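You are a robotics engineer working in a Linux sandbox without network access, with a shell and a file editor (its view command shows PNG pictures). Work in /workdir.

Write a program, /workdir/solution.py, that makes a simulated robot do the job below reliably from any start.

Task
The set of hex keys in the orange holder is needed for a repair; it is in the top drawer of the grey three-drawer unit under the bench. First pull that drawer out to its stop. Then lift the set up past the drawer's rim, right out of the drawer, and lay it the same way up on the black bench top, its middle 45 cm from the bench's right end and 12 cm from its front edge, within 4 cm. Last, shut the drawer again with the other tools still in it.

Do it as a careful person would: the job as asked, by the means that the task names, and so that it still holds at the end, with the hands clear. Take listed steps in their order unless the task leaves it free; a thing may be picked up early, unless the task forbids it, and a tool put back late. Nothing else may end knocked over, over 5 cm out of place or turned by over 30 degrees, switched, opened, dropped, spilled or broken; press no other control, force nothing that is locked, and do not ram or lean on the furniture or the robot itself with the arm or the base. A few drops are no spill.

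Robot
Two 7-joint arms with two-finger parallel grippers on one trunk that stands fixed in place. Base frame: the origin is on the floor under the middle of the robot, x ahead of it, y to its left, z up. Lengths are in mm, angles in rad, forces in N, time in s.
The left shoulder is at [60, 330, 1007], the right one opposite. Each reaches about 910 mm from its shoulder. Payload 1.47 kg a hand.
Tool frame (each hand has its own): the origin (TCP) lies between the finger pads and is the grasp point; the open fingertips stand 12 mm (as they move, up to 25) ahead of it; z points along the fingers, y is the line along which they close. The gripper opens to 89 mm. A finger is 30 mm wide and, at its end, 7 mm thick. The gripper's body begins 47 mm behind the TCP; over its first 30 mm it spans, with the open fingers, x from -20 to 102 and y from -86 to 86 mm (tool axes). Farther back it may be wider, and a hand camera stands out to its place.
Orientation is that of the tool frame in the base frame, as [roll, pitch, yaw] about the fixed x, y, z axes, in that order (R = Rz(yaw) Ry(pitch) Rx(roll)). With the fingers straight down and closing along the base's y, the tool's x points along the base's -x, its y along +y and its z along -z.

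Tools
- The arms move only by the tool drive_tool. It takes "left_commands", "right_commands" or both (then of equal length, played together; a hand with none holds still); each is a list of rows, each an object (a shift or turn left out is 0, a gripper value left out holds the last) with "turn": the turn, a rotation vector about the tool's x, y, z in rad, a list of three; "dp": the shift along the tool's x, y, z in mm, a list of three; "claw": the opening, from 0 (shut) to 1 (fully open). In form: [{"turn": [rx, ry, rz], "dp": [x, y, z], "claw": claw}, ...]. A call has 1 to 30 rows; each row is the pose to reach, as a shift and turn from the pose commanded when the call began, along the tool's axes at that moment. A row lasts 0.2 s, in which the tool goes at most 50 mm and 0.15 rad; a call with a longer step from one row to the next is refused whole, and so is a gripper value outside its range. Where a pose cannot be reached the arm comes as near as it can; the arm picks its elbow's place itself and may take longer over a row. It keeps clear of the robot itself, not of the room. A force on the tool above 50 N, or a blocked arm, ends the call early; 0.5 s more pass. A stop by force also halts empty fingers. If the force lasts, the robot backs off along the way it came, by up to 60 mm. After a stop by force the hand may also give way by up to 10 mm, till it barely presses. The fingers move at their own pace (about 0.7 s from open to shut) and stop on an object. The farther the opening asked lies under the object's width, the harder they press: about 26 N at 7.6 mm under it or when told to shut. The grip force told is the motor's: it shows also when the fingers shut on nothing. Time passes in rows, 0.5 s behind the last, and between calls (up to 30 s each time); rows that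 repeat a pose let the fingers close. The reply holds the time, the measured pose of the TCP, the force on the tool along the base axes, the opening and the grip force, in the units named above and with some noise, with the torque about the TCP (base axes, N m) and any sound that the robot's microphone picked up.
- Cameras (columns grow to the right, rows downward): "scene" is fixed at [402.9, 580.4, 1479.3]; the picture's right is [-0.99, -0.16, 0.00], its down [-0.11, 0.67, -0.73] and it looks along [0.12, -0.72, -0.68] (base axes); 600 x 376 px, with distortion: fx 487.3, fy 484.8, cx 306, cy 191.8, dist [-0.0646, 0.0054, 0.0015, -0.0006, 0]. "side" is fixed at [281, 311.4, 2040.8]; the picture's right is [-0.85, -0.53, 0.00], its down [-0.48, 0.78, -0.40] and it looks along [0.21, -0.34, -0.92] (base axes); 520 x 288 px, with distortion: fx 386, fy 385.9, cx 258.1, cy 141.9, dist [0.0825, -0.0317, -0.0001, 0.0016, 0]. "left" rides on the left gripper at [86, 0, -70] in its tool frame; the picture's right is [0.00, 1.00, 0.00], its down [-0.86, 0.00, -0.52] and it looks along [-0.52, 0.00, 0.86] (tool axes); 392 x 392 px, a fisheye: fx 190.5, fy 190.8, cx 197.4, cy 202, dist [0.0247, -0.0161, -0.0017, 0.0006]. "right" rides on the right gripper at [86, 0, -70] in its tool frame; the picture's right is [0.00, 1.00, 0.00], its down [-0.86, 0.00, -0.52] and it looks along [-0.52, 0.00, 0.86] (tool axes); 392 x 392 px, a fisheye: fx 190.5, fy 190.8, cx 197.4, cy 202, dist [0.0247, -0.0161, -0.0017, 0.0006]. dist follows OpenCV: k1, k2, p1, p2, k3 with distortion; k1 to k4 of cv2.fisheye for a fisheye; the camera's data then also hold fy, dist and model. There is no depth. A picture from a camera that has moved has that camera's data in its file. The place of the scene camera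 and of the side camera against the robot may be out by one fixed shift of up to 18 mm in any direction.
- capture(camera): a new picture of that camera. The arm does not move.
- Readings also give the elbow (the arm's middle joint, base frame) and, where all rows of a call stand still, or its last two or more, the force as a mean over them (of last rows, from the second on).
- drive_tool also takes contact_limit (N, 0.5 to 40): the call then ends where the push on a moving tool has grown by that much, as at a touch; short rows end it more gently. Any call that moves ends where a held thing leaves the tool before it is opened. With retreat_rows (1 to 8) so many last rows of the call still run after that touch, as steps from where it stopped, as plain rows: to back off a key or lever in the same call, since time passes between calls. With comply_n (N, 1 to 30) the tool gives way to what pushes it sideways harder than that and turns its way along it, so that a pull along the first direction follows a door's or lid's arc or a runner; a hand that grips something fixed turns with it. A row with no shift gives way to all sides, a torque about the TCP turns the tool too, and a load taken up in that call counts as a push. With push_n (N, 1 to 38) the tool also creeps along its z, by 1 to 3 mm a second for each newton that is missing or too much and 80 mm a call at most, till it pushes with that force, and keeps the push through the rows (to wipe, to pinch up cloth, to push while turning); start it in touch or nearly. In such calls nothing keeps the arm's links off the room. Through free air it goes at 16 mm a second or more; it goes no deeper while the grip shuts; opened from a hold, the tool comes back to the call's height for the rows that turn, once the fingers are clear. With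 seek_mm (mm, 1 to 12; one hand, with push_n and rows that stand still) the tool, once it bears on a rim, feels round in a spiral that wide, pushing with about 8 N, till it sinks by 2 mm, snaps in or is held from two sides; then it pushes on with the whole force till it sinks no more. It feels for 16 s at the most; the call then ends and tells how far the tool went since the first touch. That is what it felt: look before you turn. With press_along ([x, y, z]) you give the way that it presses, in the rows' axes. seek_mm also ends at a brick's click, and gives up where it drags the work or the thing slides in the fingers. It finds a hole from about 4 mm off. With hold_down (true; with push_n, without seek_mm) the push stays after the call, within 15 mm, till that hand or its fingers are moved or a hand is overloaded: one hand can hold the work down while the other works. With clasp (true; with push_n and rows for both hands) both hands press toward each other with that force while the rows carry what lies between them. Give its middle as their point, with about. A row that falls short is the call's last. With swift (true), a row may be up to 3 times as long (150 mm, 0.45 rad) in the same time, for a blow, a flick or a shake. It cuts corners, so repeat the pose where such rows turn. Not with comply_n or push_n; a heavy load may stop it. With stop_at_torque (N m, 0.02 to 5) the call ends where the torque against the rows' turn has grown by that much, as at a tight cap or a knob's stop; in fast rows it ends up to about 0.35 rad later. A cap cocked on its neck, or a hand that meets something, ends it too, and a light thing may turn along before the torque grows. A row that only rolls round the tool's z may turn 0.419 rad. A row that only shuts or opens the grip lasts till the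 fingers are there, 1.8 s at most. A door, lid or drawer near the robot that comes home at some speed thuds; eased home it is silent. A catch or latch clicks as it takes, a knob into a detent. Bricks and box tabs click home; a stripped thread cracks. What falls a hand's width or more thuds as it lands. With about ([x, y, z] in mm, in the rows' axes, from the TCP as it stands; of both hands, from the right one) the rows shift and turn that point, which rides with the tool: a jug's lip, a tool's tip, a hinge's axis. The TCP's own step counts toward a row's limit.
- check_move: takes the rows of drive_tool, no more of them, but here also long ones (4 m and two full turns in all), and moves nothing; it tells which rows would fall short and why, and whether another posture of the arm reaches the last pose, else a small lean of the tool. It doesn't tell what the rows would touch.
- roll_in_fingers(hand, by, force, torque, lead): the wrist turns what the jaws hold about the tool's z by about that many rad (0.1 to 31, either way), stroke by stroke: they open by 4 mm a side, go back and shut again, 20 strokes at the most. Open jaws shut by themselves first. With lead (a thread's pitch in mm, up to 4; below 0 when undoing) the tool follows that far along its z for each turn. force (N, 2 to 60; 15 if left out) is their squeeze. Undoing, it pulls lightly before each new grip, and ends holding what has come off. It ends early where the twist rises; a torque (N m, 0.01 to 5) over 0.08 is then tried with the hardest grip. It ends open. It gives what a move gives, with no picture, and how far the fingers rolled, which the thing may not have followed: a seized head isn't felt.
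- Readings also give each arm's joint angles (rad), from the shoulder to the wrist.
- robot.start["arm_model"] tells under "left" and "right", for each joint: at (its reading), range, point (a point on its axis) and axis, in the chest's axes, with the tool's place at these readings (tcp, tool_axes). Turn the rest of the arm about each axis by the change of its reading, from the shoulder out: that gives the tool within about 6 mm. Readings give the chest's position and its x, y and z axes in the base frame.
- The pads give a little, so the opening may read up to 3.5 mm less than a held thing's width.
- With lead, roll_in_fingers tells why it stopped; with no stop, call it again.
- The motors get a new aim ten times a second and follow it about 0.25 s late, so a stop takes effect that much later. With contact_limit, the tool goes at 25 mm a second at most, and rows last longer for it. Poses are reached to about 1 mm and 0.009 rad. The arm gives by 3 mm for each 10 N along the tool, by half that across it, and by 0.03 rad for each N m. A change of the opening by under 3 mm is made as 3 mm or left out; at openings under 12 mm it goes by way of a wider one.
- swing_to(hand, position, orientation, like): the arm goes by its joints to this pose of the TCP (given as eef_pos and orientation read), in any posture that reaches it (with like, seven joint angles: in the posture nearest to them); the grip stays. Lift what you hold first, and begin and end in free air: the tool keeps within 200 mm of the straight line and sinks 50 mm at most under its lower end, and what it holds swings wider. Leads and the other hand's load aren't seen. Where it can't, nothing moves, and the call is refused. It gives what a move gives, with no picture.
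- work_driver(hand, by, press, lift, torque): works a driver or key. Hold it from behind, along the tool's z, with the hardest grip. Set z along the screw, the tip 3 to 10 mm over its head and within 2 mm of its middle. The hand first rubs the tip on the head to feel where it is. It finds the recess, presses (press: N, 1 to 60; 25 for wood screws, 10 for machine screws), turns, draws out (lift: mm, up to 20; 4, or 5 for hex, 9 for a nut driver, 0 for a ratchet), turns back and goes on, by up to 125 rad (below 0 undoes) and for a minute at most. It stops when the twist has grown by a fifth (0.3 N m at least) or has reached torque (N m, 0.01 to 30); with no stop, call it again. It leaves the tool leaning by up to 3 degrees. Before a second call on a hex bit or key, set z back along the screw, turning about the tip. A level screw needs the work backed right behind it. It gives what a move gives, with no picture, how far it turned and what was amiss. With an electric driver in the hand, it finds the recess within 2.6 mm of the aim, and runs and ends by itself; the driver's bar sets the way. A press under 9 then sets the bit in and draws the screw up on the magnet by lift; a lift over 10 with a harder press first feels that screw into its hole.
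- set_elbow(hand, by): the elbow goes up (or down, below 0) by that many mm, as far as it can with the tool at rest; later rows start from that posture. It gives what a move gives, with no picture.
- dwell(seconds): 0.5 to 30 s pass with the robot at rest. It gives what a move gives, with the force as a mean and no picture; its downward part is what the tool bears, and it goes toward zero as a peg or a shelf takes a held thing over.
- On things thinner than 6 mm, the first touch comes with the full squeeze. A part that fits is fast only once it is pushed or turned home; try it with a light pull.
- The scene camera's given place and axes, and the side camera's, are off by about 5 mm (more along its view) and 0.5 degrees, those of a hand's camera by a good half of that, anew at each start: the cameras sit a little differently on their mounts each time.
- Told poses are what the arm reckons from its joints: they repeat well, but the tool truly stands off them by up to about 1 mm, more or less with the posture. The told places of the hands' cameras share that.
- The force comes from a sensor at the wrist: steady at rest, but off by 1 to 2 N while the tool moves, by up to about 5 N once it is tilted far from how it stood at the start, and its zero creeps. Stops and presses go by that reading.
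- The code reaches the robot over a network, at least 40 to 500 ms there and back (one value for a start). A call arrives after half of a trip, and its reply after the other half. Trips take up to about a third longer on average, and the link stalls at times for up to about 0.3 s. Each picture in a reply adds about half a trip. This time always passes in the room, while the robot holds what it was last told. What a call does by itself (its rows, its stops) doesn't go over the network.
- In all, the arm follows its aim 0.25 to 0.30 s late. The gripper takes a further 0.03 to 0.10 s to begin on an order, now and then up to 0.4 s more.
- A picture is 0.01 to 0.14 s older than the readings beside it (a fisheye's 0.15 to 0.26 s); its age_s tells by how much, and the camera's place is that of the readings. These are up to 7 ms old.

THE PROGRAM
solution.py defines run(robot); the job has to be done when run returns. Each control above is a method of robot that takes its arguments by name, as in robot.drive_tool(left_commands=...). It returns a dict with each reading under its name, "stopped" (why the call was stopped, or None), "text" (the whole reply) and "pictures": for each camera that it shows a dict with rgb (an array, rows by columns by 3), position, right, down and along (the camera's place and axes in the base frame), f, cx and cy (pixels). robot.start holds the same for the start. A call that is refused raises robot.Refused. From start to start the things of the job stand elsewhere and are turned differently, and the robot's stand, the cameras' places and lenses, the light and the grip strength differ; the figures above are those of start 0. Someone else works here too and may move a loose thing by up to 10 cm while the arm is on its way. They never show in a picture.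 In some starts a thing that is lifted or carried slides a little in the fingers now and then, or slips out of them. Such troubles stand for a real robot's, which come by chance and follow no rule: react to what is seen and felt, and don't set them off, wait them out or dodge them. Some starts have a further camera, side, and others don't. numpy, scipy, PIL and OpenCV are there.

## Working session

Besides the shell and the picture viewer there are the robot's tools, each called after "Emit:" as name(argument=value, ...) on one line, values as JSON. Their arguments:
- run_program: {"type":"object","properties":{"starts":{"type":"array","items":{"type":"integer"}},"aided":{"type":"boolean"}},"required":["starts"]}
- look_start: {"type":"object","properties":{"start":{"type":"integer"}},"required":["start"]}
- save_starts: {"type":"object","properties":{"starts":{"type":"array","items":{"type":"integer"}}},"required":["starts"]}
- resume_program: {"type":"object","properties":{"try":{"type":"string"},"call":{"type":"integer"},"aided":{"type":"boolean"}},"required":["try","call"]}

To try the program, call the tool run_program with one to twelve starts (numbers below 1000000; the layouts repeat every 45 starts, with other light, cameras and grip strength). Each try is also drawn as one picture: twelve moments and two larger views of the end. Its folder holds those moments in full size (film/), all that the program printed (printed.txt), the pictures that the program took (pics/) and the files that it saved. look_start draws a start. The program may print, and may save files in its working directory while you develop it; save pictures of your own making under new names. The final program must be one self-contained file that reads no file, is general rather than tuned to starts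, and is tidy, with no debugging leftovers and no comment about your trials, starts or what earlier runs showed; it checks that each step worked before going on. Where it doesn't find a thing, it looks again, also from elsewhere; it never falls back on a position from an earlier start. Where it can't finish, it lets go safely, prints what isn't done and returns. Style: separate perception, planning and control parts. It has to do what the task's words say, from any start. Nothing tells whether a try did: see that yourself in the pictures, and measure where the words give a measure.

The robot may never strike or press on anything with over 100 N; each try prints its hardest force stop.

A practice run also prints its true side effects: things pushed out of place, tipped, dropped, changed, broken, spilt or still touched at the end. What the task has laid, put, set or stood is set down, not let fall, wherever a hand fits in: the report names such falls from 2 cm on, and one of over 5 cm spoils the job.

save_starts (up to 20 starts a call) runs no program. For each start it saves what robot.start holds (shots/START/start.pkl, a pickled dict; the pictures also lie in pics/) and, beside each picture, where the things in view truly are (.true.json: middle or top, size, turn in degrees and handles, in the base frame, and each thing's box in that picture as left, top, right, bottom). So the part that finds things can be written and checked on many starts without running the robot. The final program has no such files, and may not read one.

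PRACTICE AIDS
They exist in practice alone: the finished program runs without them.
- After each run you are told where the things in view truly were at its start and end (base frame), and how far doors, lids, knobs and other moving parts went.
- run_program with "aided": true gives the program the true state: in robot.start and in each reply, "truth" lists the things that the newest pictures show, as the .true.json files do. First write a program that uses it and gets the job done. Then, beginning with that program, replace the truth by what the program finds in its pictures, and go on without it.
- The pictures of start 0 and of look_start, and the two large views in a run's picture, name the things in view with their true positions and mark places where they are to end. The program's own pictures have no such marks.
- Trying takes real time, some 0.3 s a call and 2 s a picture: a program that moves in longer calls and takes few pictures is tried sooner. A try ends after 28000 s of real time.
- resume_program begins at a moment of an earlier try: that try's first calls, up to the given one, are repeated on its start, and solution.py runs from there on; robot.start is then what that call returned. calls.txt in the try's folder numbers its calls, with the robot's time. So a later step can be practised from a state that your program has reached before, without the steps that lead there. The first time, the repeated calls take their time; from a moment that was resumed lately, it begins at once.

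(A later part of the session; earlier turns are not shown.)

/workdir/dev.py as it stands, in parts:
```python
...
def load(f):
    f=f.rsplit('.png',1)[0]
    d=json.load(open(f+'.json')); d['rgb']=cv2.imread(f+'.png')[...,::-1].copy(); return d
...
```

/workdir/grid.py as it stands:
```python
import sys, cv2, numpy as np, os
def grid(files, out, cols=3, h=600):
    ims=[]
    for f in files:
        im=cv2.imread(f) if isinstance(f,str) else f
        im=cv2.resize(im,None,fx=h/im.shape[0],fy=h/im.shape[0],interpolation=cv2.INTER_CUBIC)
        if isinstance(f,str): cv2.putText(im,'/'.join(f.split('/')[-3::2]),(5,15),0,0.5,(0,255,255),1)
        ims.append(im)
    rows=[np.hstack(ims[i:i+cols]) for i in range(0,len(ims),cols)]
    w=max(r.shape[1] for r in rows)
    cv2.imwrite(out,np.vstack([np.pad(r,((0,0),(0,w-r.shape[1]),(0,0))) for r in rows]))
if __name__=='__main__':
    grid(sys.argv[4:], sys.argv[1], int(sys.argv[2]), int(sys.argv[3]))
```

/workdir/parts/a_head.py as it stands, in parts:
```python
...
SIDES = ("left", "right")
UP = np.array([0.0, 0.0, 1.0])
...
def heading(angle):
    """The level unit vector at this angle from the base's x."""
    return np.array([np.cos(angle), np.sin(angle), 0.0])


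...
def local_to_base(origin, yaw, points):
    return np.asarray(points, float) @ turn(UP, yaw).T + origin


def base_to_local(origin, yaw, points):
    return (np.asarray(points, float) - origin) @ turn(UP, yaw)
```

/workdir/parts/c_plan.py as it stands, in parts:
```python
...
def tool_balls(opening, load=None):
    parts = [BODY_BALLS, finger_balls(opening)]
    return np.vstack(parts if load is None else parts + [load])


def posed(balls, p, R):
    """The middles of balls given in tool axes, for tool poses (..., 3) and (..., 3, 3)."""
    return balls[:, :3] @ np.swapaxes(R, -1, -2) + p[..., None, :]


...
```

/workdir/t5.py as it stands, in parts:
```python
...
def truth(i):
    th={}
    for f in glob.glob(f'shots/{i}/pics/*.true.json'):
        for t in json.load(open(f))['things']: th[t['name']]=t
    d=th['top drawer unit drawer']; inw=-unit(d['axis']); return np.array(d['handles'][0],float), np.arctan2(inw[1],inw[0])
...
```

View /workdir/tmp/g.png

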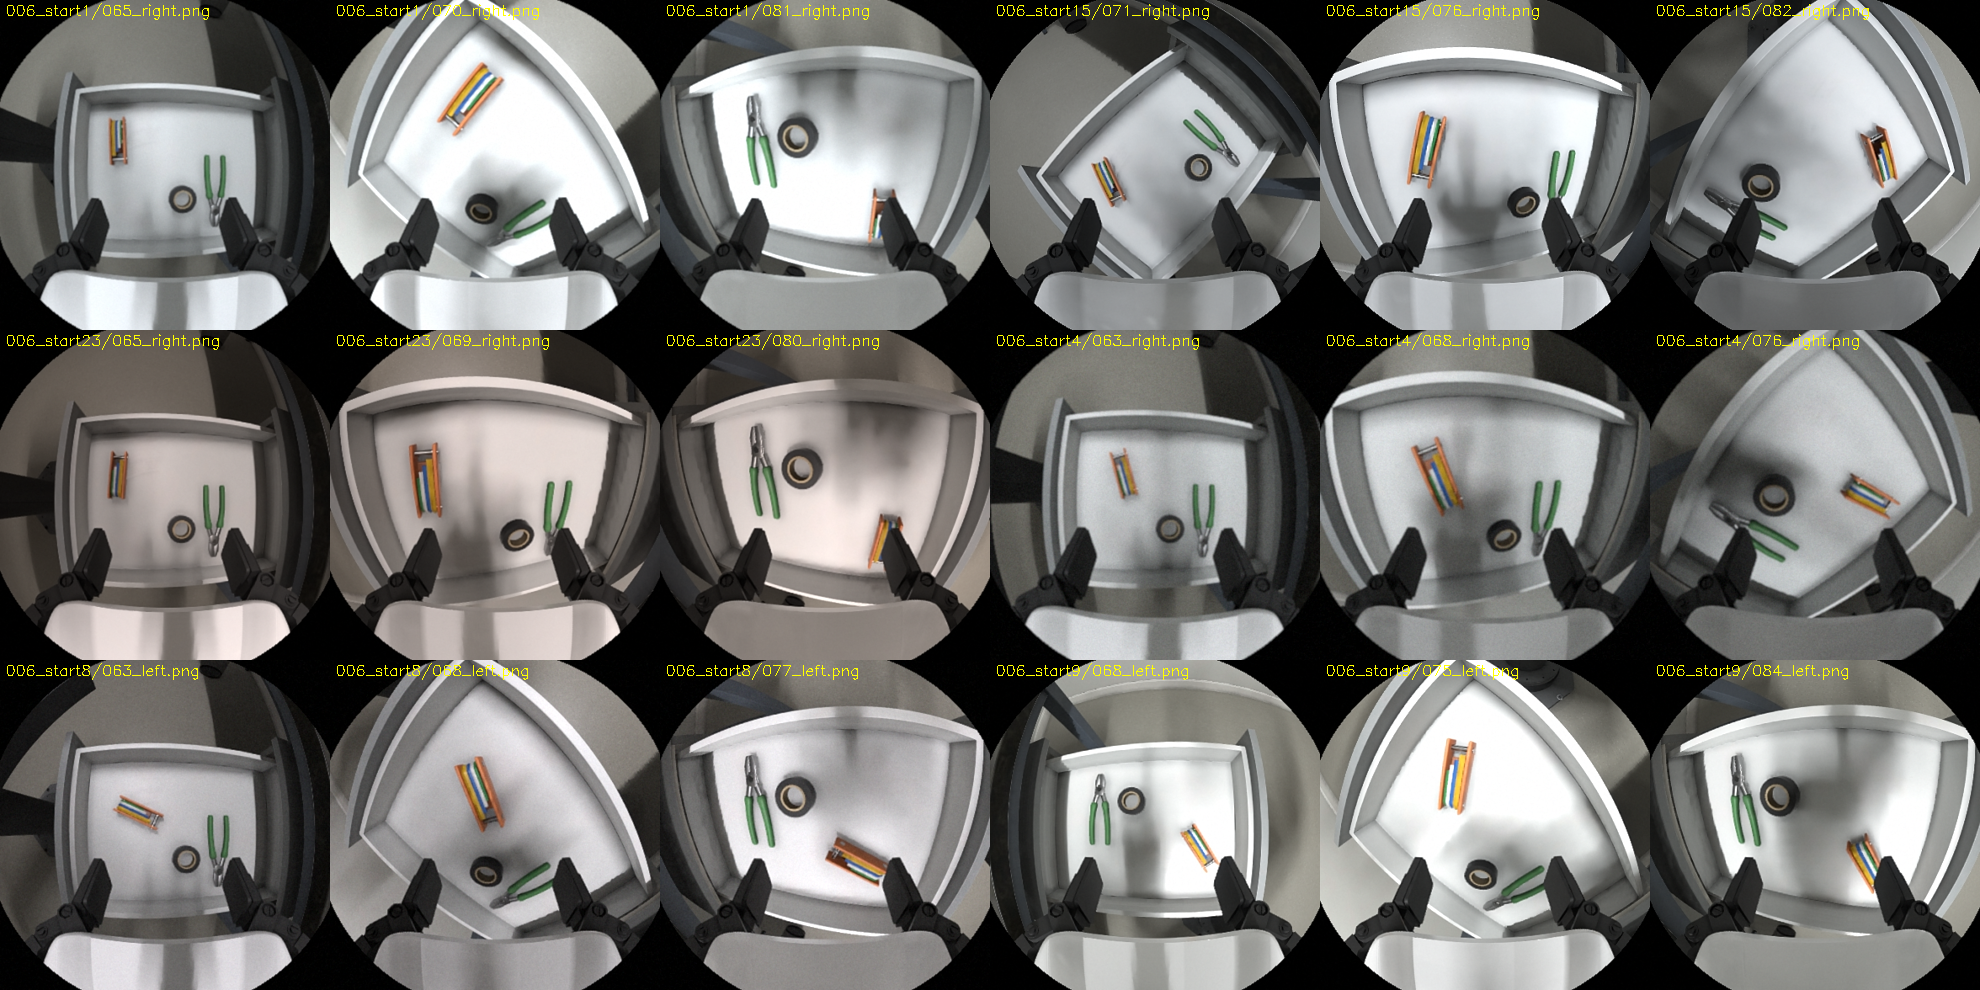

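```bash
cd /workdir; cat > parts/b_percep.py <<'E'

# ----------------------------------------------------------------------------------------------
# Perception: from pictures to the places of the drawer unit, the bench and the set
# ----------------------------------------------------------------------------------------------

# The drawer unit's make, in its own axes: from the middle of the top drawer's handle, with x into
# the unit, y to the left and z up.
BAR_LENGTH, BAR_WIDTH = 168.0, 12.0
BAR_LEVELS = (0.0, -162.0, -387.0)
UNIT_FOOT = -570.0
FISHEYE_FIELD = np.radians(62.0)


class View:
    """A picture with its camera."""

    def __init__(self, picture, hidden_by=()):
        """hidden_by: balls (x, y, z, radius) that block the camera's sight."""
        self.rgb = np.asarray(picture["rgb"], np.float32)
        self.grey = self.rgb.mean(-1)
        self.eye = np.array(picture["position"], float)
        axes = np.array([picture[name] for name in ("right", "down", "along")], float)
        self.axes = Rotation.from_matrix(axes).as_matrix()
        self.focal = np.array([picture["f"], picture.get("fy", picture["f"])])
        self.centre = np.array([picture["cx"], picture["cy"]])
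        self.distortion = np.array(picture["dist"], float)[:4]
        self.open = self._open_sight(hidden_by)

    def _open_sight(self, balls):
        rows, columns = np.indices(self.grey.shape)
        self.rays = self.ray(np.stack([columns, rows], -1))
        sight = self.rays @ self.axes[2] > np.cos(FISHEYE_FIELD)
        for ball in balls:
            distance = np.linalg.norm(ball[:3] - self.eye)
            if distance > 1.5 * ball[3]:
                rim = np.sqrt(distance ** 2 - (ball[3] + 2) ** 2)
                sight &= self.rays @ (ball[:3] - self.eye) < rim
        return sight

    def _bend(self, angle):
        return angle * np.polyval([*self.distortion[::-1], 1.0], angle ** 2)

    def project(self, points):
        local = (np.asarray(points, float) - self.eye) @ self.axes.T
        aside = np.maximum(np.hypot(local[..., 0], local[..., 1]), 1e-9)
        angle = np.arctan2(aside, local[..., 2])
        bent = self._bend(np.minimum(angle, 1.4)) + np.maximum(angle - 1.4, 0)
        return local[..., :2] * (bent / aside)[..., None] * self.focal + self.centre

    def ray(self, pixels):
        offset = (np.asarray(pixels, float) - self.centre) / self.focal
        bent = np.maximum(np.linalg.norm(offset, axis=-1, keepdims=True), 1e-9)
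        angle = bent
        for _ in range(6):
            angle = np.minimum(angle - (self._bend(angle) - bent), 1.4)
        return np.concatenate([offset / bent * np.sin(angle), np.cos(angle)], -1) @ self.axes

    def on_level(self, pixels, z):
        rays = self.ray(pixels)
        return self.eye + rays * (z - self.eye[2]) / rays[..., 2:]

    def sample(self, image, points):
        """An image's values where the points appear; zero outside it."""
        pixels = self.project(points)
        return ndimage.map_coordinates(np.asarray(image, np.float32),
                                       [pixels[..., 1], pixels[..., 0]], order=1)

    def sees(self, points):
        return self.sample(self.open, points) > 0.99


def level_grid(xs, ys, z=0.0):
    return np.stack(np.broadcast_arrays(xs[:, None], ys[None, :], z), -1).astype(float)


def bright_lines(view, width):
    """How far each pixel stands out above its surroundings, for things under this many pixels."""
    grey = cv2.GaussianBlur(view.grey, (0, 0), 0.8)
    disc = cv2.getStructuringElement(cv2.MORPH_ELLIPSE, (width, width))
    ground = cv2.morphologyEx(grey, cv2.MORPH_OPEN, disc)
    return (grey - ground) / (ground + 15) * view.open


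@dataclass
class Drawer:
    """The top drawer: its handle when shut, the way into the unit, and how far it is out."""
    handle: np.ndarray
    yaw: float
    out: float = 0.0

    @property
    def inward(self):
        return heading(self.yaw)

    @property
    def left(self):
        return np.cross(UP, self.inward)

    @property
    def origin(self):
        return self.handle - self.out * self.inward

    def at(self, *local):
        return local_to_base(self.origin, self.yaw, local)


def spot_drawer_unit(views, cell=5.0):
    """Search the robot's surroundings for three bright bars above one another; None if unsure."""
    xs, ys = np.arange(250, 1100, cell), np.arange(-900, 900, cell)
    maps = []
    for view in views:
        lines = np.minimum(bright_lines(view, 9), 0.5)
        maps.append([view.sample(lines, level_grid(xs, ys, level - UNIT_FOOT))
                     for level in BAR_LEVELS])
    offsets = level_grid(*[np.arange(-28, 29) * cell] * 2)
    best_score, best = 0.0, None
    for yaw in np.radians(np.arange(-90, 90, 3.0)):
        across, along, _ = np.abs(np.moveaxis(base_to_local(0, yaw, offsets), -1, 0))
        bar = (across <= BAR_WIDTH / 2) & (along <= BAR_LENGTH / 2)
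        around = (across <= 40) & (along <= BAR_LENGTH / 2 + 40) & ~bar
        kernel = (bar / bar.sum() - 1.5 * around / around.sum()).astype(np.float32)
        score = 0.0
        for levels in maps:
            fits = [cv2.dilate(np.maximum(cv2.filter2D(level, -1, kernel), 0), np.ones((3, 3)))
                    for level in levels]
            score = score + np.cbrt(np.prod(fits, axis=0))
        i, j = np.unravel_index(np.argmax(score), score.shape)
        if score[i, j] > best_score:
            handle = np.array([xs[i], ys[j], -UNIT_FOOT])
            facing = yaw if heading(yaw) @ handle > 0 else yaw + np.pi
            best_score, best = score[i, j], Drawer(handle, facing)
    return best, best_score

E
cat > t6.py <<'E'
exec(open('parts/a_head.py').read()); exec(open('parts/b_percep.py').read()); exec(open('parts/c_plan.py').read())
import pickle, json, glob, time, os
from t5 import truth
from grid import grid
np.set_printoptions(precision=1,suppress=True,linewidth=170)
def sview(s,k):
    p=np.array(s[k+'_eef_pos']); R=Rotation.from_euler('xyz',s[k+'_orientation']).as_matrix(); b=tool_balls(s[k+'_opening'])
    return View(s['pictures'][k],np.c_[posed(b,p,R),b[:,3]])
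if __name__=='__main__':
  ims=[]
  for i in range(32):
    s=pickle.load(open(f'shots/{i}/start.pkl','rb')); h,yaw=truth(i); t0=time.time()
    V=[sview(s,k) for k in SIDES]
    out=[]
    for vs in (V,V[:1],V[1:]):
        d,sc=spot_drawer_unit(vs); out.append(f'{d.handle[:2]-h[:2]} {np.degrees(d.yaw-yaw):.0f} {sc:.3f}')
    print(i,' | '.join(out),round(time.time()-t0,1))
    if i in (0,9,12): 
        for v in V:
            im=v.rgb[...,::-1].copy(); im[~v.open,2]+=60; ims.append(np.clip(im,0,255).astype(np.uint8))
  grid(ims,'tmp/g.png',3,500)
E
OMP_NUM_THREADS=1 python3 t6.py
```

```text
0 [-7. -5.] 0 0.483 | [-7. -5.] -3 0.224 | [-7. -5.] 0 0.263 2.3
1 [-2. -5.] -3 0.499 | [-12.   0.] -3 0.247 | [ -7. -10.] 3 0.254 2.2
2 [-7.  0.] -3 0.425 | [-17.   5.] -3 0.237 | [98. 15.] 0 0.214 2.4
3 [-12.  -5.] 0 0.469 | [-12.  -5.] 0 0.280 | [-17. -10.] 0 0.189 2.4
4 [-7.  0.] 0 0.441 | [93.  0.] 3 0.162 | [-12.  -5.] 0 0.326 2.4
5 [-7. -5.] 0 0.400 | [ 93. -45.] 0 0.216 | [-12.  -5.] 0 0.219 2.4
6 [-7.  0.] 0 0.366 | [ 118. -135.] 0 0.162 | [-12.   0.] 3 0.214 2.4
7 [ 3. -5.] 0 0.539 | [-12.  -5.] 0 0.253 | [ 3. -5.] 0 0.308 2.4
8 [-5. -1.] 0 0.524 | [-10.   4.] 0 0.154 | [-5. -6.] 0 0.370 2.4
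9 [-11.  -6.] 0 0.318 | [219. 344.] -60 0.053 | [-11.  -6.] 0 0.318 2.4
10 [103. -20.] 0 0.417 | [103. -55.] 0 0.222 | [98. 40.] 0 0.234 2.3
11 [-10.  -2.] 0 0.298 | [255. 743.] -45 0.035 | [-10.  -2.] 0 0.298 2.4
12 [-14.   0.] 0 0.476 | [-14.   0.] 0 0.140 | [-14.  -5.] 0 0.336 2.3
13 [-2.  0.] 0 0.400 | [-12.   0.] 0 0.189 | [-2. -5.] 0 0.212 2.4
14 [-7. -5.] 0 0.552 | [ 98. -45.] 0 0.240 | [-2. -5.] 0 0.349 2.4
15 [-1. -5.] 0 0.264 | [-6.  0.] 0 0.247 | [ 124. -695.] 21 0.062 2.4
16 [-7. -5.] 0 0.547 | [-7. -5.] 0 0.272 | [-7. -5.] 0 0.274 2.4
17 [-7.  0.] 0 0.499 | [-12.   0.] 0 0.264 | [ -7. -10.] 3 0.250 2.4
18 [-7.  0.] 0 0.433 | [-7.  5.] 0 0.313 | [103.  50.] -3 0.198 2.3
19 [-7.  0.] 0 0.463 | [-7.  0.] 0 0.173 | [-7. -5.] 0 0.290 2.4
20 [-7.  5.] -3 0.416 | [-12.   5.] -3 0.243 | [133.  10.] 0 0.217 2.2
21 [-12.   0.] 0 0.519 | [-12.   0.] -3 0.273 | [-12.  -5.] 0 0.248 2.5
22 [-7.  0.] 0 0.606 | [-2.  0.] 0 0.300 | [-12.  -5.] 0 0.312 2.4
23 [-7. -5.] 0 0.575 | [-12.  -5.] 0 0.310 | [-7. -5.] 0 0.265 2.4
24 [113.  55.] 0 0.264 | [108. -10.] 0 0.212 | [123.  70.] 0 0.235 2.4
25 [-5. -7.] 0 0.386 | [ 5. -7.] 3 0.120 | [-5. -7.] 0 0.273 2.4
26 [-7.  5.] 0 0.497 | [-12.   5.] 0 0.221 | [-7.  5.] 0 0.282 2.4
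27 [-2. -5.] -3 0.429 | [-7. -5.] -3 0.234 | [-2. -5.] 0 0.200 2.4
28 [-7.  5.] -3 0.366 | [-7.  5.] -3 0.216 | [103.  80.] -3 0.158 2.4
29 [-2. -5.] 0 0.510 | [ 93. -55.] 0 0.224 | [-7. -5.] 0 0.359 2.5
30 [ 88. -45.] 0 0.281 | [ 93. -55.] 0 0.165 | [83.  0.] 3 0.147 2.4
31 [-7.  5.] 0 0.440 | [-7.  0.] 0 0.212 | [-7.  5.] 0 0.228 2.5
```

View /workdir/tmp/g.png

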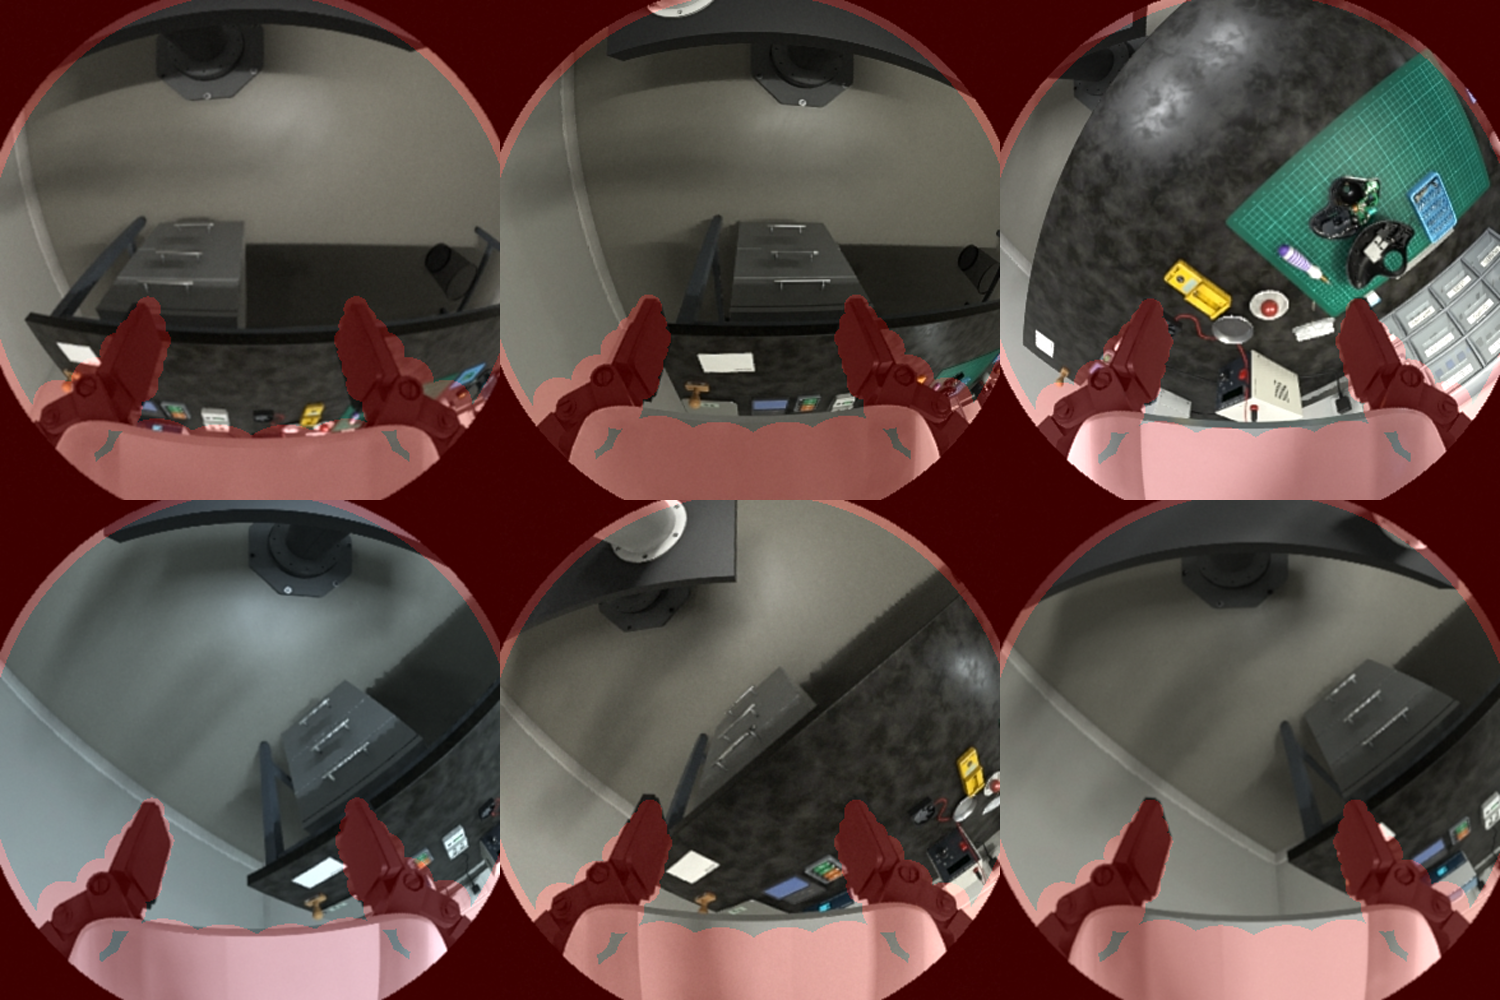

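```bash
cd /workdir; cat > t7.py <<'E'
exec(open('t6.py').read().split("if __name__")[0])
ims=[]
for i in (10,24,30):
    s=pickle.load(open(f'shots/{i}/start.pkl','rb')); V=[sview(s,k) for k in SIDES]; d,sc=spot_drawer_unit(V)
    for v in V:
        a=v.rgb[...,::-1].astype(np.uint8); b=cv2.cvtColor(np.clip(bright_lines(v,9)*400,0,255).astype(np.uint8),8)
        for l in BAR_LEVELS:
            for e in (-84,84): cv2.circle(b,tuple(v.project(d.at(0,e,l)).astype(int)),2,(0,0,255))
        ims+= [a[130:330,40:340],b[130:330,40:340]]
grid(ims,'tmp/g.png',4,330)
E
OMP_NUM_THREADS=1 python3 t7.py
```

```text
(no output)
```

View /workdir/tmp/g.png

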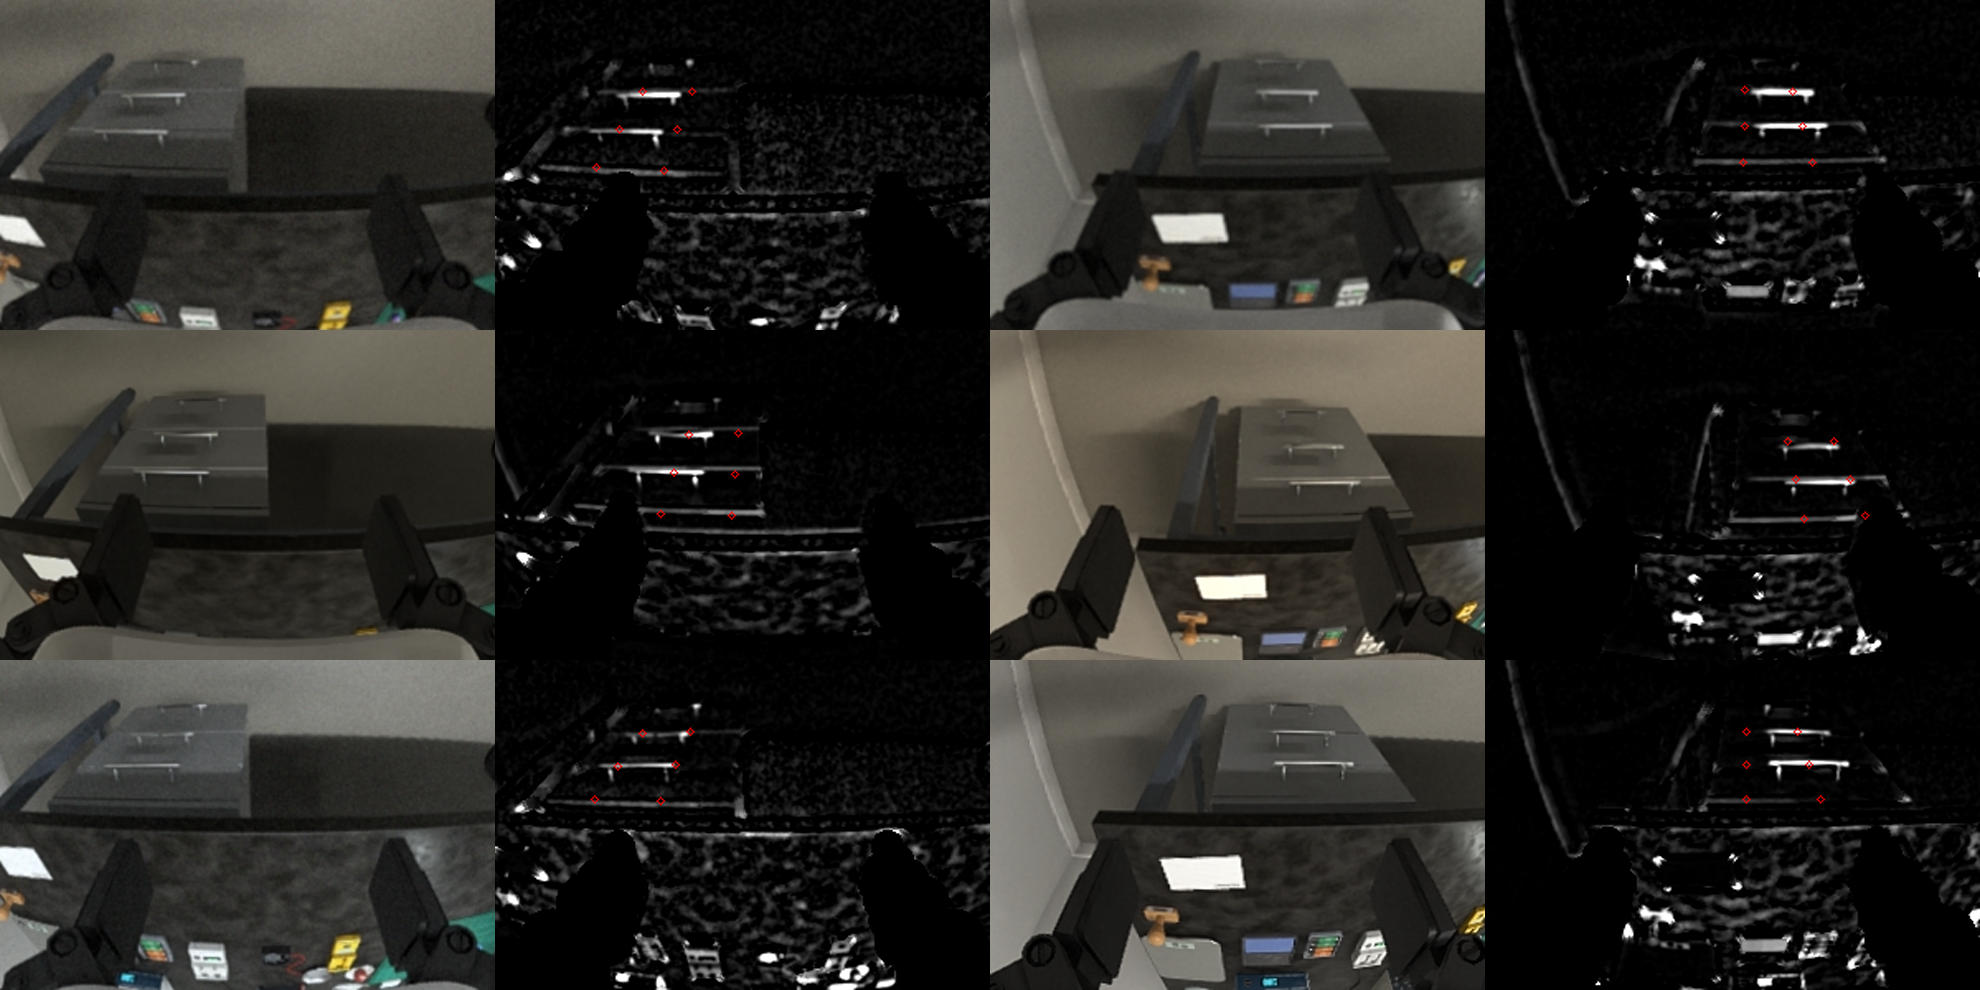

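```bash
cd /workdir; python3 - <<'E'
s=open('parts/b_percep.py').read()
i=s.index('def spot_drawer_unit')
s=s[:i]+'''def spot_drawer_unit(views, cell=5.0):
    """Search the robot's surroundings for bright bars above one another; None if unsure."""
    xs, ys = np.arange(250, 1100, cell), np.arange(-900, 900, cell)
    maps = []
    for view in views:
        lines = np.minimum(bright_lines(view, 9), 1.0)
        maps.append([view.sample(lines, level_grid(xs, ys, level - UNIT_FOOT))
                     for level in BAR_LEVELS])
    offsets = level_grid(*[np.arange(-30, 31) * cell] * 2)
    scores, yaws = np.zeros((2, len(xs), len(ys)))
    for yaw in np.radians(np.arange(-90, 90, 3.0)):
        across, along, _ = np.abs(np.moveaxis(base_to_local(0, yaw, offsets), -1, 0))
        bar = (across <= BAR_WIDTH / 2) & (along <= BAR_LENGTH / 2)
        beyond = (across <= BAR_WIDTH / 2) & (np.abs(along - BAR_LENGTH / 2 - 35) <= 25)
        beside = (np.abs(across - 30) <= 15) & (along <= BAR_LENGTH / 2)
        kernel = np.float32(bar / bar.sum() - beyond / beyond.sum() - beside / beside.sum())
        score = 0.0
        for levels in maps:
            top, middle, low = (cv2.dilate(np.maximum(cv2.filter2D(level, -1, kernel), 0),
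                                           np.ones((3, 3))) for level in levels)
            upper = np.sqrt(top * middle)
            score = score + upper + 0.5 * np.minimum(low, upper)
        yaws = np.where(score > scores, yaw, yaws)
        scores = np.maximum(score, scores)
    i, j = np.unravel_index(np.argmax(scores), scores.shape)
    rival = scores[np.hypot(xs[:, None] - xs[i], ys - ys[j]) > 80].max()
    handle = np.array([xs[i], ys[j], -UNIT_FOOT])
    yaw = yaws[i, j] + (0 if heading(yaws[i, j]) @ handle > 0 else np.pi)
    return Drawer(handle, yaw), (scores[i, j], rival)

'''
open('parts/b_percep.py','w').write(s)
s=open('t6.py').read().replace("{sc:.3f}","{sc[0]:.2f} {sc[1]:.2f}"); open('t6.py','w').write(s)
E
OMP_NUM_THREADS=1 python3 t6.py
```

```text
0 [-7. -5.] -3 0.79 0.46 | [-7. -5.] -3 0.36 0.22 | [-7. -5.] -3 0.43 0.29 2.9
1 [-2. -5.] -3 0.87 0.44 | [-12.  -5.] -3 0.39 0.32 | [ -2. -10.] -3 0.48 0.29 2.9
2 [-7.  0.] -3 0.71 0.57 | [-17.  -5.] -3 0.39 0.30 | [-7.  0.] -3 0.33 0.27 2.8
3 [-12.   0.] -3 0.77 0.39 | [-12.   0.] -3 0.48 0.25 | [-17. -10.] 3 0.30 0.24 2.9
4 [-7.  0.] 3 0.83 0.49 | [ 283. -585.] 42 0.27 0.25 | [-12.  -5.] -3 0.60 0.34 2.8
5 [-7. -5.] -3 0.91 0.42 | [-7.  0.] -3 0.39 0.24 | [-12. -10.] -3 0.51 0.22 2.7
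6 [-12.   5.] 3 0.64 0.46 | [-12.   5.] -3 0.38 0.20 | [108.  10.] 6 0.30 0.29 2.7
7 [3. 0.] -3 1.01 0.53 | [-12.   0.] -3 0.48 0.32 | [ 3. -5.] -3 0.59 0.33 2.7
8 [-5. -1.] 0 1.06 0.43 | [-5. -1.] 0 0.32 0.17 | [-5. -6.] 0 0.75 0.35 2.7
9 [-11.  -6.] 0 0.61 0.32 | [374. 499.] 45 0.17 0.16 | [-11.  -6.] 0 0.61 0.32 2.9
10 [-2. -5.] 3 0.94 0.51 | [ 3. -5.] 3 0.37 0.23 | [-7. -5.] -3 0.58 0.29 2.9
11 [-10.  -2.] 0 0.55 0.27 | [250. 758.] -42 0.11 0.09 | [-10.  -2.] 0 0.55 0.27 2.9
12 [-9.  0.] 0 0.88 0.40 | [-4. -5.] 0 0.25 0.16 | [-14.  -5.] 0 0.63 0.32 2.9
13 [-2.  5.] 3 0.71 0.38 | [-12.   5.] -3 0.34 0.21 | [-2. -5.] 3 0.38 0.23 3.0
14 [-7. -5.] -3 1.21 0.53 | [-12.  -5.] -3 0.50 0.27 | [-7. -5.] -3 0.71 0.36 2.9
15 [-1. -5.] 0 0.50 0.22 | [-6. -5.] 0 0.44 0.24 | [ 114. -725.] 36 0.16 0.10 2.9
16 [-7. -5.] 3 1.17 0.61 | [-7. -5.] 3 0.59 0.40 | [-7. -5.] 3 0.59 0.32 2.8
17 [-7.  0.] -3 0.80 0.42 | [-12.   0.] -3 0.51 0.29 | [ -7. -10.] 3 0.35 0.22 2.8
18 [-7.  0.] -3 0.87 0.42 | [-7.  0.] -3 0.56 0.31 | [103.  50.] -6 0.37 0.31 2.9
19 [-7.  5.] -3 0.84 0.45 | [-12.  15.] -6 0.30 0.20 | [-7.  0.] -3 0.55 0.33 2.7
20 [-2.  5.] -3 0.78 0.32 | [-12.   5.] -3 0.42 0.24 | [-2.  0.] 3 0.40 0.29 2.8
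21 [-12.   0.] -3 0.79 0.53 | [-7.  5.] 3 0.47 0.28 | [-12.  -5.] -3 0.37 0.31 2.7
22 [-7.  0.] 3 1.07 0.47 | [-2.  5.] 3 0.59 0.33 | [-12.  -5.] 3 0.52 0.25 2.8
23 [-7. -5.] -3 1.00 0.55 | [-12.  -5.] -3 0.53 0.37 | [-7.  0.] 3 0.49 0.41 2.6
24 [-7. -5.] -3 0.69 0.42 | [-7. -5.] -3 0.36 0.28 | [118.  60.] -6 0.37 0.35 2.8
25 [ 0. -7.] 0 0.74 0.31 | [ 0. -7.] 0 0.27 0.17 | [-5. -7.] 0 0.47 0.22 2.9
26 [-7.  5.] -3 0.70 0.58 | [-17.   0.] -3 0.29 0.23 | [-107.   -5.] -3 0.44 0.41 2.8
27 [ 3. -5.] -3 0.70 0.44 | [-7. -5.] -3 0.43 0.28 | [-97. -20.] -3 0.43 0.26 2.8
28 [-7.  5.] -3 0.62 0.43 | [-7.  5.] -3 0.36 0.26 | [-7.  0.] -3 0.27 0.23 2.8
29 [-7.  0.] -3 1.08 0.49 | [-2. -5.] -3 0.36 0.27 | [-7. -5.] -3 0.72 0.38 2.9
30 [-2.  0.] -3 0.58 0.34 | [ 268. -600.] 27 0.25 0.21 | [-2.  0.] -3 0.38 0.18 2.9
31 [-2.  5.] 3 0.78 0.42 | [-2.  5.] 3 0.40 0.24 | [-7.  5.] -3 0.39 0.22 2.8
```

```bash
cd /workdir && ls && ls parts runs && cat parts/a_head.py parts/b_percep.py
```

```text
dev.py
grid.py
kin.py
list.py
mont.py
parts
pics
runs
shots
solution.py
start0
t1.py
t2.py
t3.py
t4.py
t5.py
t6.py
t7.py
tmp
parts:
a_head.py
b_percep.py
c_plan.py
x_explore.py

runs:
003_start0
004_start0
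005_start0
006_start1
006_start15
006_start23
006_start4
006_start8
006_start9
"""Fetch the hex key set from the top drawer, lay it on the bench and shut the drawer.

Parts: geometry, perception (pictures -> places), planning (places -> postures and paths),
control (paths -> robot calls) and the job itself. Lengths are in mm, in the base frame.
"""
import itertools
from dataclasses import dataclass, replace

import cv2
import numpy as np
from scipy import ndimage, optimize
from scipy.spatial.transform import Rotation

GOAL_FROM_END = 450.0
GOAL_FROM_FRONT = 120.0
SIDES = ("left", "right")
UP = np.array([0.0, 0.0, 1.0])


class Failure(Exception):
    """A step did not work."""


# ----------------------------------------------------------------------------------------------
# Geometry
# ----------------------------------------------------------------------------------------------

def unit(v):
    v = np.asarray(v, float)
    return v / np.linalg.norm(v, axis=-1, keepdims=True)


def heading(angle):
    """The level unit vector at this angle from the base's x."""
    return np.array([np.cos(angle), np.sin(angle), 0.0])


def turn(axis, angle):
    return Rotation.from_rotvec(np.asarray(axis, float) * angle).as_matrix()


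def tool_axes(z, x):
    """The tool's orientation with its fingers along z and its camera on the side of x."""
    z = unit(z)
    x = unit(x - z * (x @ z))
    return np.column_stack([x, np.cross(z, x), z])


def leaning(towards, tilt):
    """The direction that points down, raised by tilt (degrees) towards a level direction."""
    return np.sin(np.radians(tilt)) * towards - np.cos(np.radians(tilt)) * UP


def turn_between(a, b):
    """The rotation vectors (base axes) that take orientations a to orientations b."""
    m = b @ np.swapaxes(a, -1, -2)
    return Rotation.from_matrix(m.reshape(-1, 3, 3)).as_rotvec().reshape(m.shape[:-1])


def local_to_base(origin, yaw, points):
    return np.asarray(points, float) @ turn(UP, yaw).T + origin


def base_to_local(origin, yaw, points):
    return (np.asarray(points, float) - origin) @ turn(UP, yaw)


# ----------------------------------------------------------------------------------------------
# Perception: from pictures to the places of the drawer unit, the bench and the set
# ----------------------------------------------------------------------------------------------

# The drawer unit's make, in its own axes: from the middle of the top drawer's handle, with x into
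# the unit, y to the left and z up.
BAR_LENGTH, BAR_WIDTH = 168.0, 12.0
BAR_LEVELS = (0.0, -162.0, -387.0)
UNIT_FOOT = -570.0
FISHEYE_FIELD = np.radians(62.0)


class View:
    """A picture with its camera."""

    def __init__(self, picture, hidden_by=()):
        """hidden_by: balls (x, y, z, radius) that block the camera's sight."""
        self.rgb = np.asarray(picture["rgb"], np.float32)
        self.grey = self.rgb.mean(-1)
        self.eye = np.array(picture["position"], float)
        axes = np.array([picture[name] for name in ("right", "down", "along")], float)
        self.axes = Rotation.from_matrix(axes).as_matrix()
        self.focal = np.array([picture["f"], picture.get("fy", picture["f"])])
        self.centre = np.array([picture["cx"], picture["cy"]])
        self.distortion = np.array(picture["dist"], float)[:4]
        self.open = self._open_sight(hidden_by)

    def _open_sight(self, balls):
        rows, columns = np.indices(self.grey.shape)
        self.rays = self.ray(np.stack([columns, rows], -1))
        sight = self.rays @ self.axes[2] > np.cos(FISHEYE_FIELD)
        for ball in balls:
            distance = np.linalg.norm(ball[:3] - self.eye)
            if distance > 1.5 * ball[3]:
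                rim = np.sqrt(distance ** 2 - (ball[3] + 2) ** 2)
                sight &= self.rays @ (ball[:3] - self.eye) < rim
        return sight

    def _bend(self, angle):
        return angle * np.polyval([*self.distortion[::-1], 1.0], angle ** 2)

    def project(self, points):
        local = (np.asarray(points, float) - self.eye) @ self.axes.T
        aside = np.maximum(np.hypot(local[..., 0], local[..., 1]), 1e-9)
        angle = np.arctan2(aside, local[..., 2])
        bent = self._bend(np.minimum(angle, 1.4)) + np.maximum(angle - 1.4, 0)
        return local[..., :2] * (bent / aside)[..., None] * self.focal + self.centre

    def ray(self, pixels):
        offset = (np.asarray(pixels, float) - self.centre) / self.focal
        bent = np.maximum(np.linalg.norm(offset, axis=-1, keepdims=True), 1e-9)
        angle = bent
        for _ in range(6):
            angle = np.minimum(angle - (self._bend(angle) - bent), 1.4)
        return np.concatenate([offset / bent * np.sin(angle), np.cos(angle)], -1) @ self.axes

    def on_level(self, pixels, z):
        rays = self.ray(pixels)
        return self.eye + rays * (z - self.eye[2]) / rays[..., 2:]

    def sample(self, image, points):
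        """An image's values where the points appear; zero outside it."""
        pixels = self.project(points)
        return ndimage.map_coordinates(np.asarray(image, np.float32),
                                       [pixels[..., 1], pixels[..., 0]], order=1)

    def sees(self, points):
        return self.sample(self.open, points) > 0.99


def level_grid(xs, ys, z=0.0):
    return np.stack(np.broadcast_arrays(xs[:, None], ys[None, :], z), -1).astype(float)


def bright_lines(view, width):
    """How far each pixel stands out above its surroundings, for things under this many pixels."""
    grey = cv2.GaussianBlur(view.grey, (0, 0), 0.8)
    disc = cv2.getStructuringElement(cv2.MORPH_ELLIPSE, (width, width))
    ground = cv2.morphologyEx(grey, cv2.MORPH_OPEN, disc)
    return (grey - ground) / (ground + 15) * view.open


@dataclass
class Drawer:
    """The top drawer: its handle when shut, the way into the unit, and how far it is out."""
    handle: np.ndarray
    yaw: float
    out: float = 0.0

    @property
    def inward(self):
        return heading(self.yaw)

    @property
    def left(self):
        return np.cross(UP, self.inward)

    @property
    def origin(self):
        return self.handle - self.out * self.inward

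    def at(self, *local):
        return local_to_base(self.origin, self.yaw, local)


def spot_drawer_unit(views, cell=5.0):
    """Search the robot's surroundings for bright bars above one another; None if unsure."""
    xs, ys = np.arange(250, 1100, cell), np.arange(-900, 900, cell)
    maps = []
    for view in views:
        lines = np.minimum(bright_lines(view, 9), 1.0)
        maps.append([view.sample(lines, level_grid(xs, ys, level - UNIT_FOOT))
                     for level in BAR_LEVELS])
    offsets = level_grid(*[np.arange(-30, 31) * cell] * 2)
    scores, yaws = np.zeros((2, len(xs), len(ys)))
    for yaw in np.radians(np.arange(-90, 90, 3.0)):
        across, along, _ = np.abs(np.moveaxis(base_to_local(0, yaw, offsets), -1, 0))
        bar = (across <= BAR_WIDTH / 2) & (along <= BAR_LENGTH / 2)
        beyond = (across <= BAR_WIDTH / 2) & (np.abs(along - BAR_LENGTH / 2 - 35) <= 25)
        beside = (np.abs(across - 30) <= 15) & (along <= BAR_LENGTH / 2)
        kernel = np.float32(bar / bar.sum() - beyond / beyond.sum() - beside / beside.sum())
        score = 0.0
        for levels in maps:
            top, middle, low = (cv2.dilate(np.maximum(cv2.filter2D(level, -1, kernel), 0),
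                                           np.ones((3, 3))) for level in levels)
            upper = np.sqrt(top * middle)
            score = score + upper + 0.5 * np.minimum(low, upper)
        yaws = np.where(score > scores, yaw, yaws)
        scores = np.maximum(score, scores)
    i, j = np.unravel_index(np.argmax(scores), scores.shape)
    rival = scores[np.hypot(xs[:, None] - xs[i], ys - ys[j]) > 80].max()
    handle = np.array([xs[i], ys[j], -UNIT_FOOT])
    yaw = yaws[i, j] + (0 if heading(yaws[i, j]) @ handle > 0 else np.pi)
    return Drawer(handle, yaw), (scores[i, j], rival)
```

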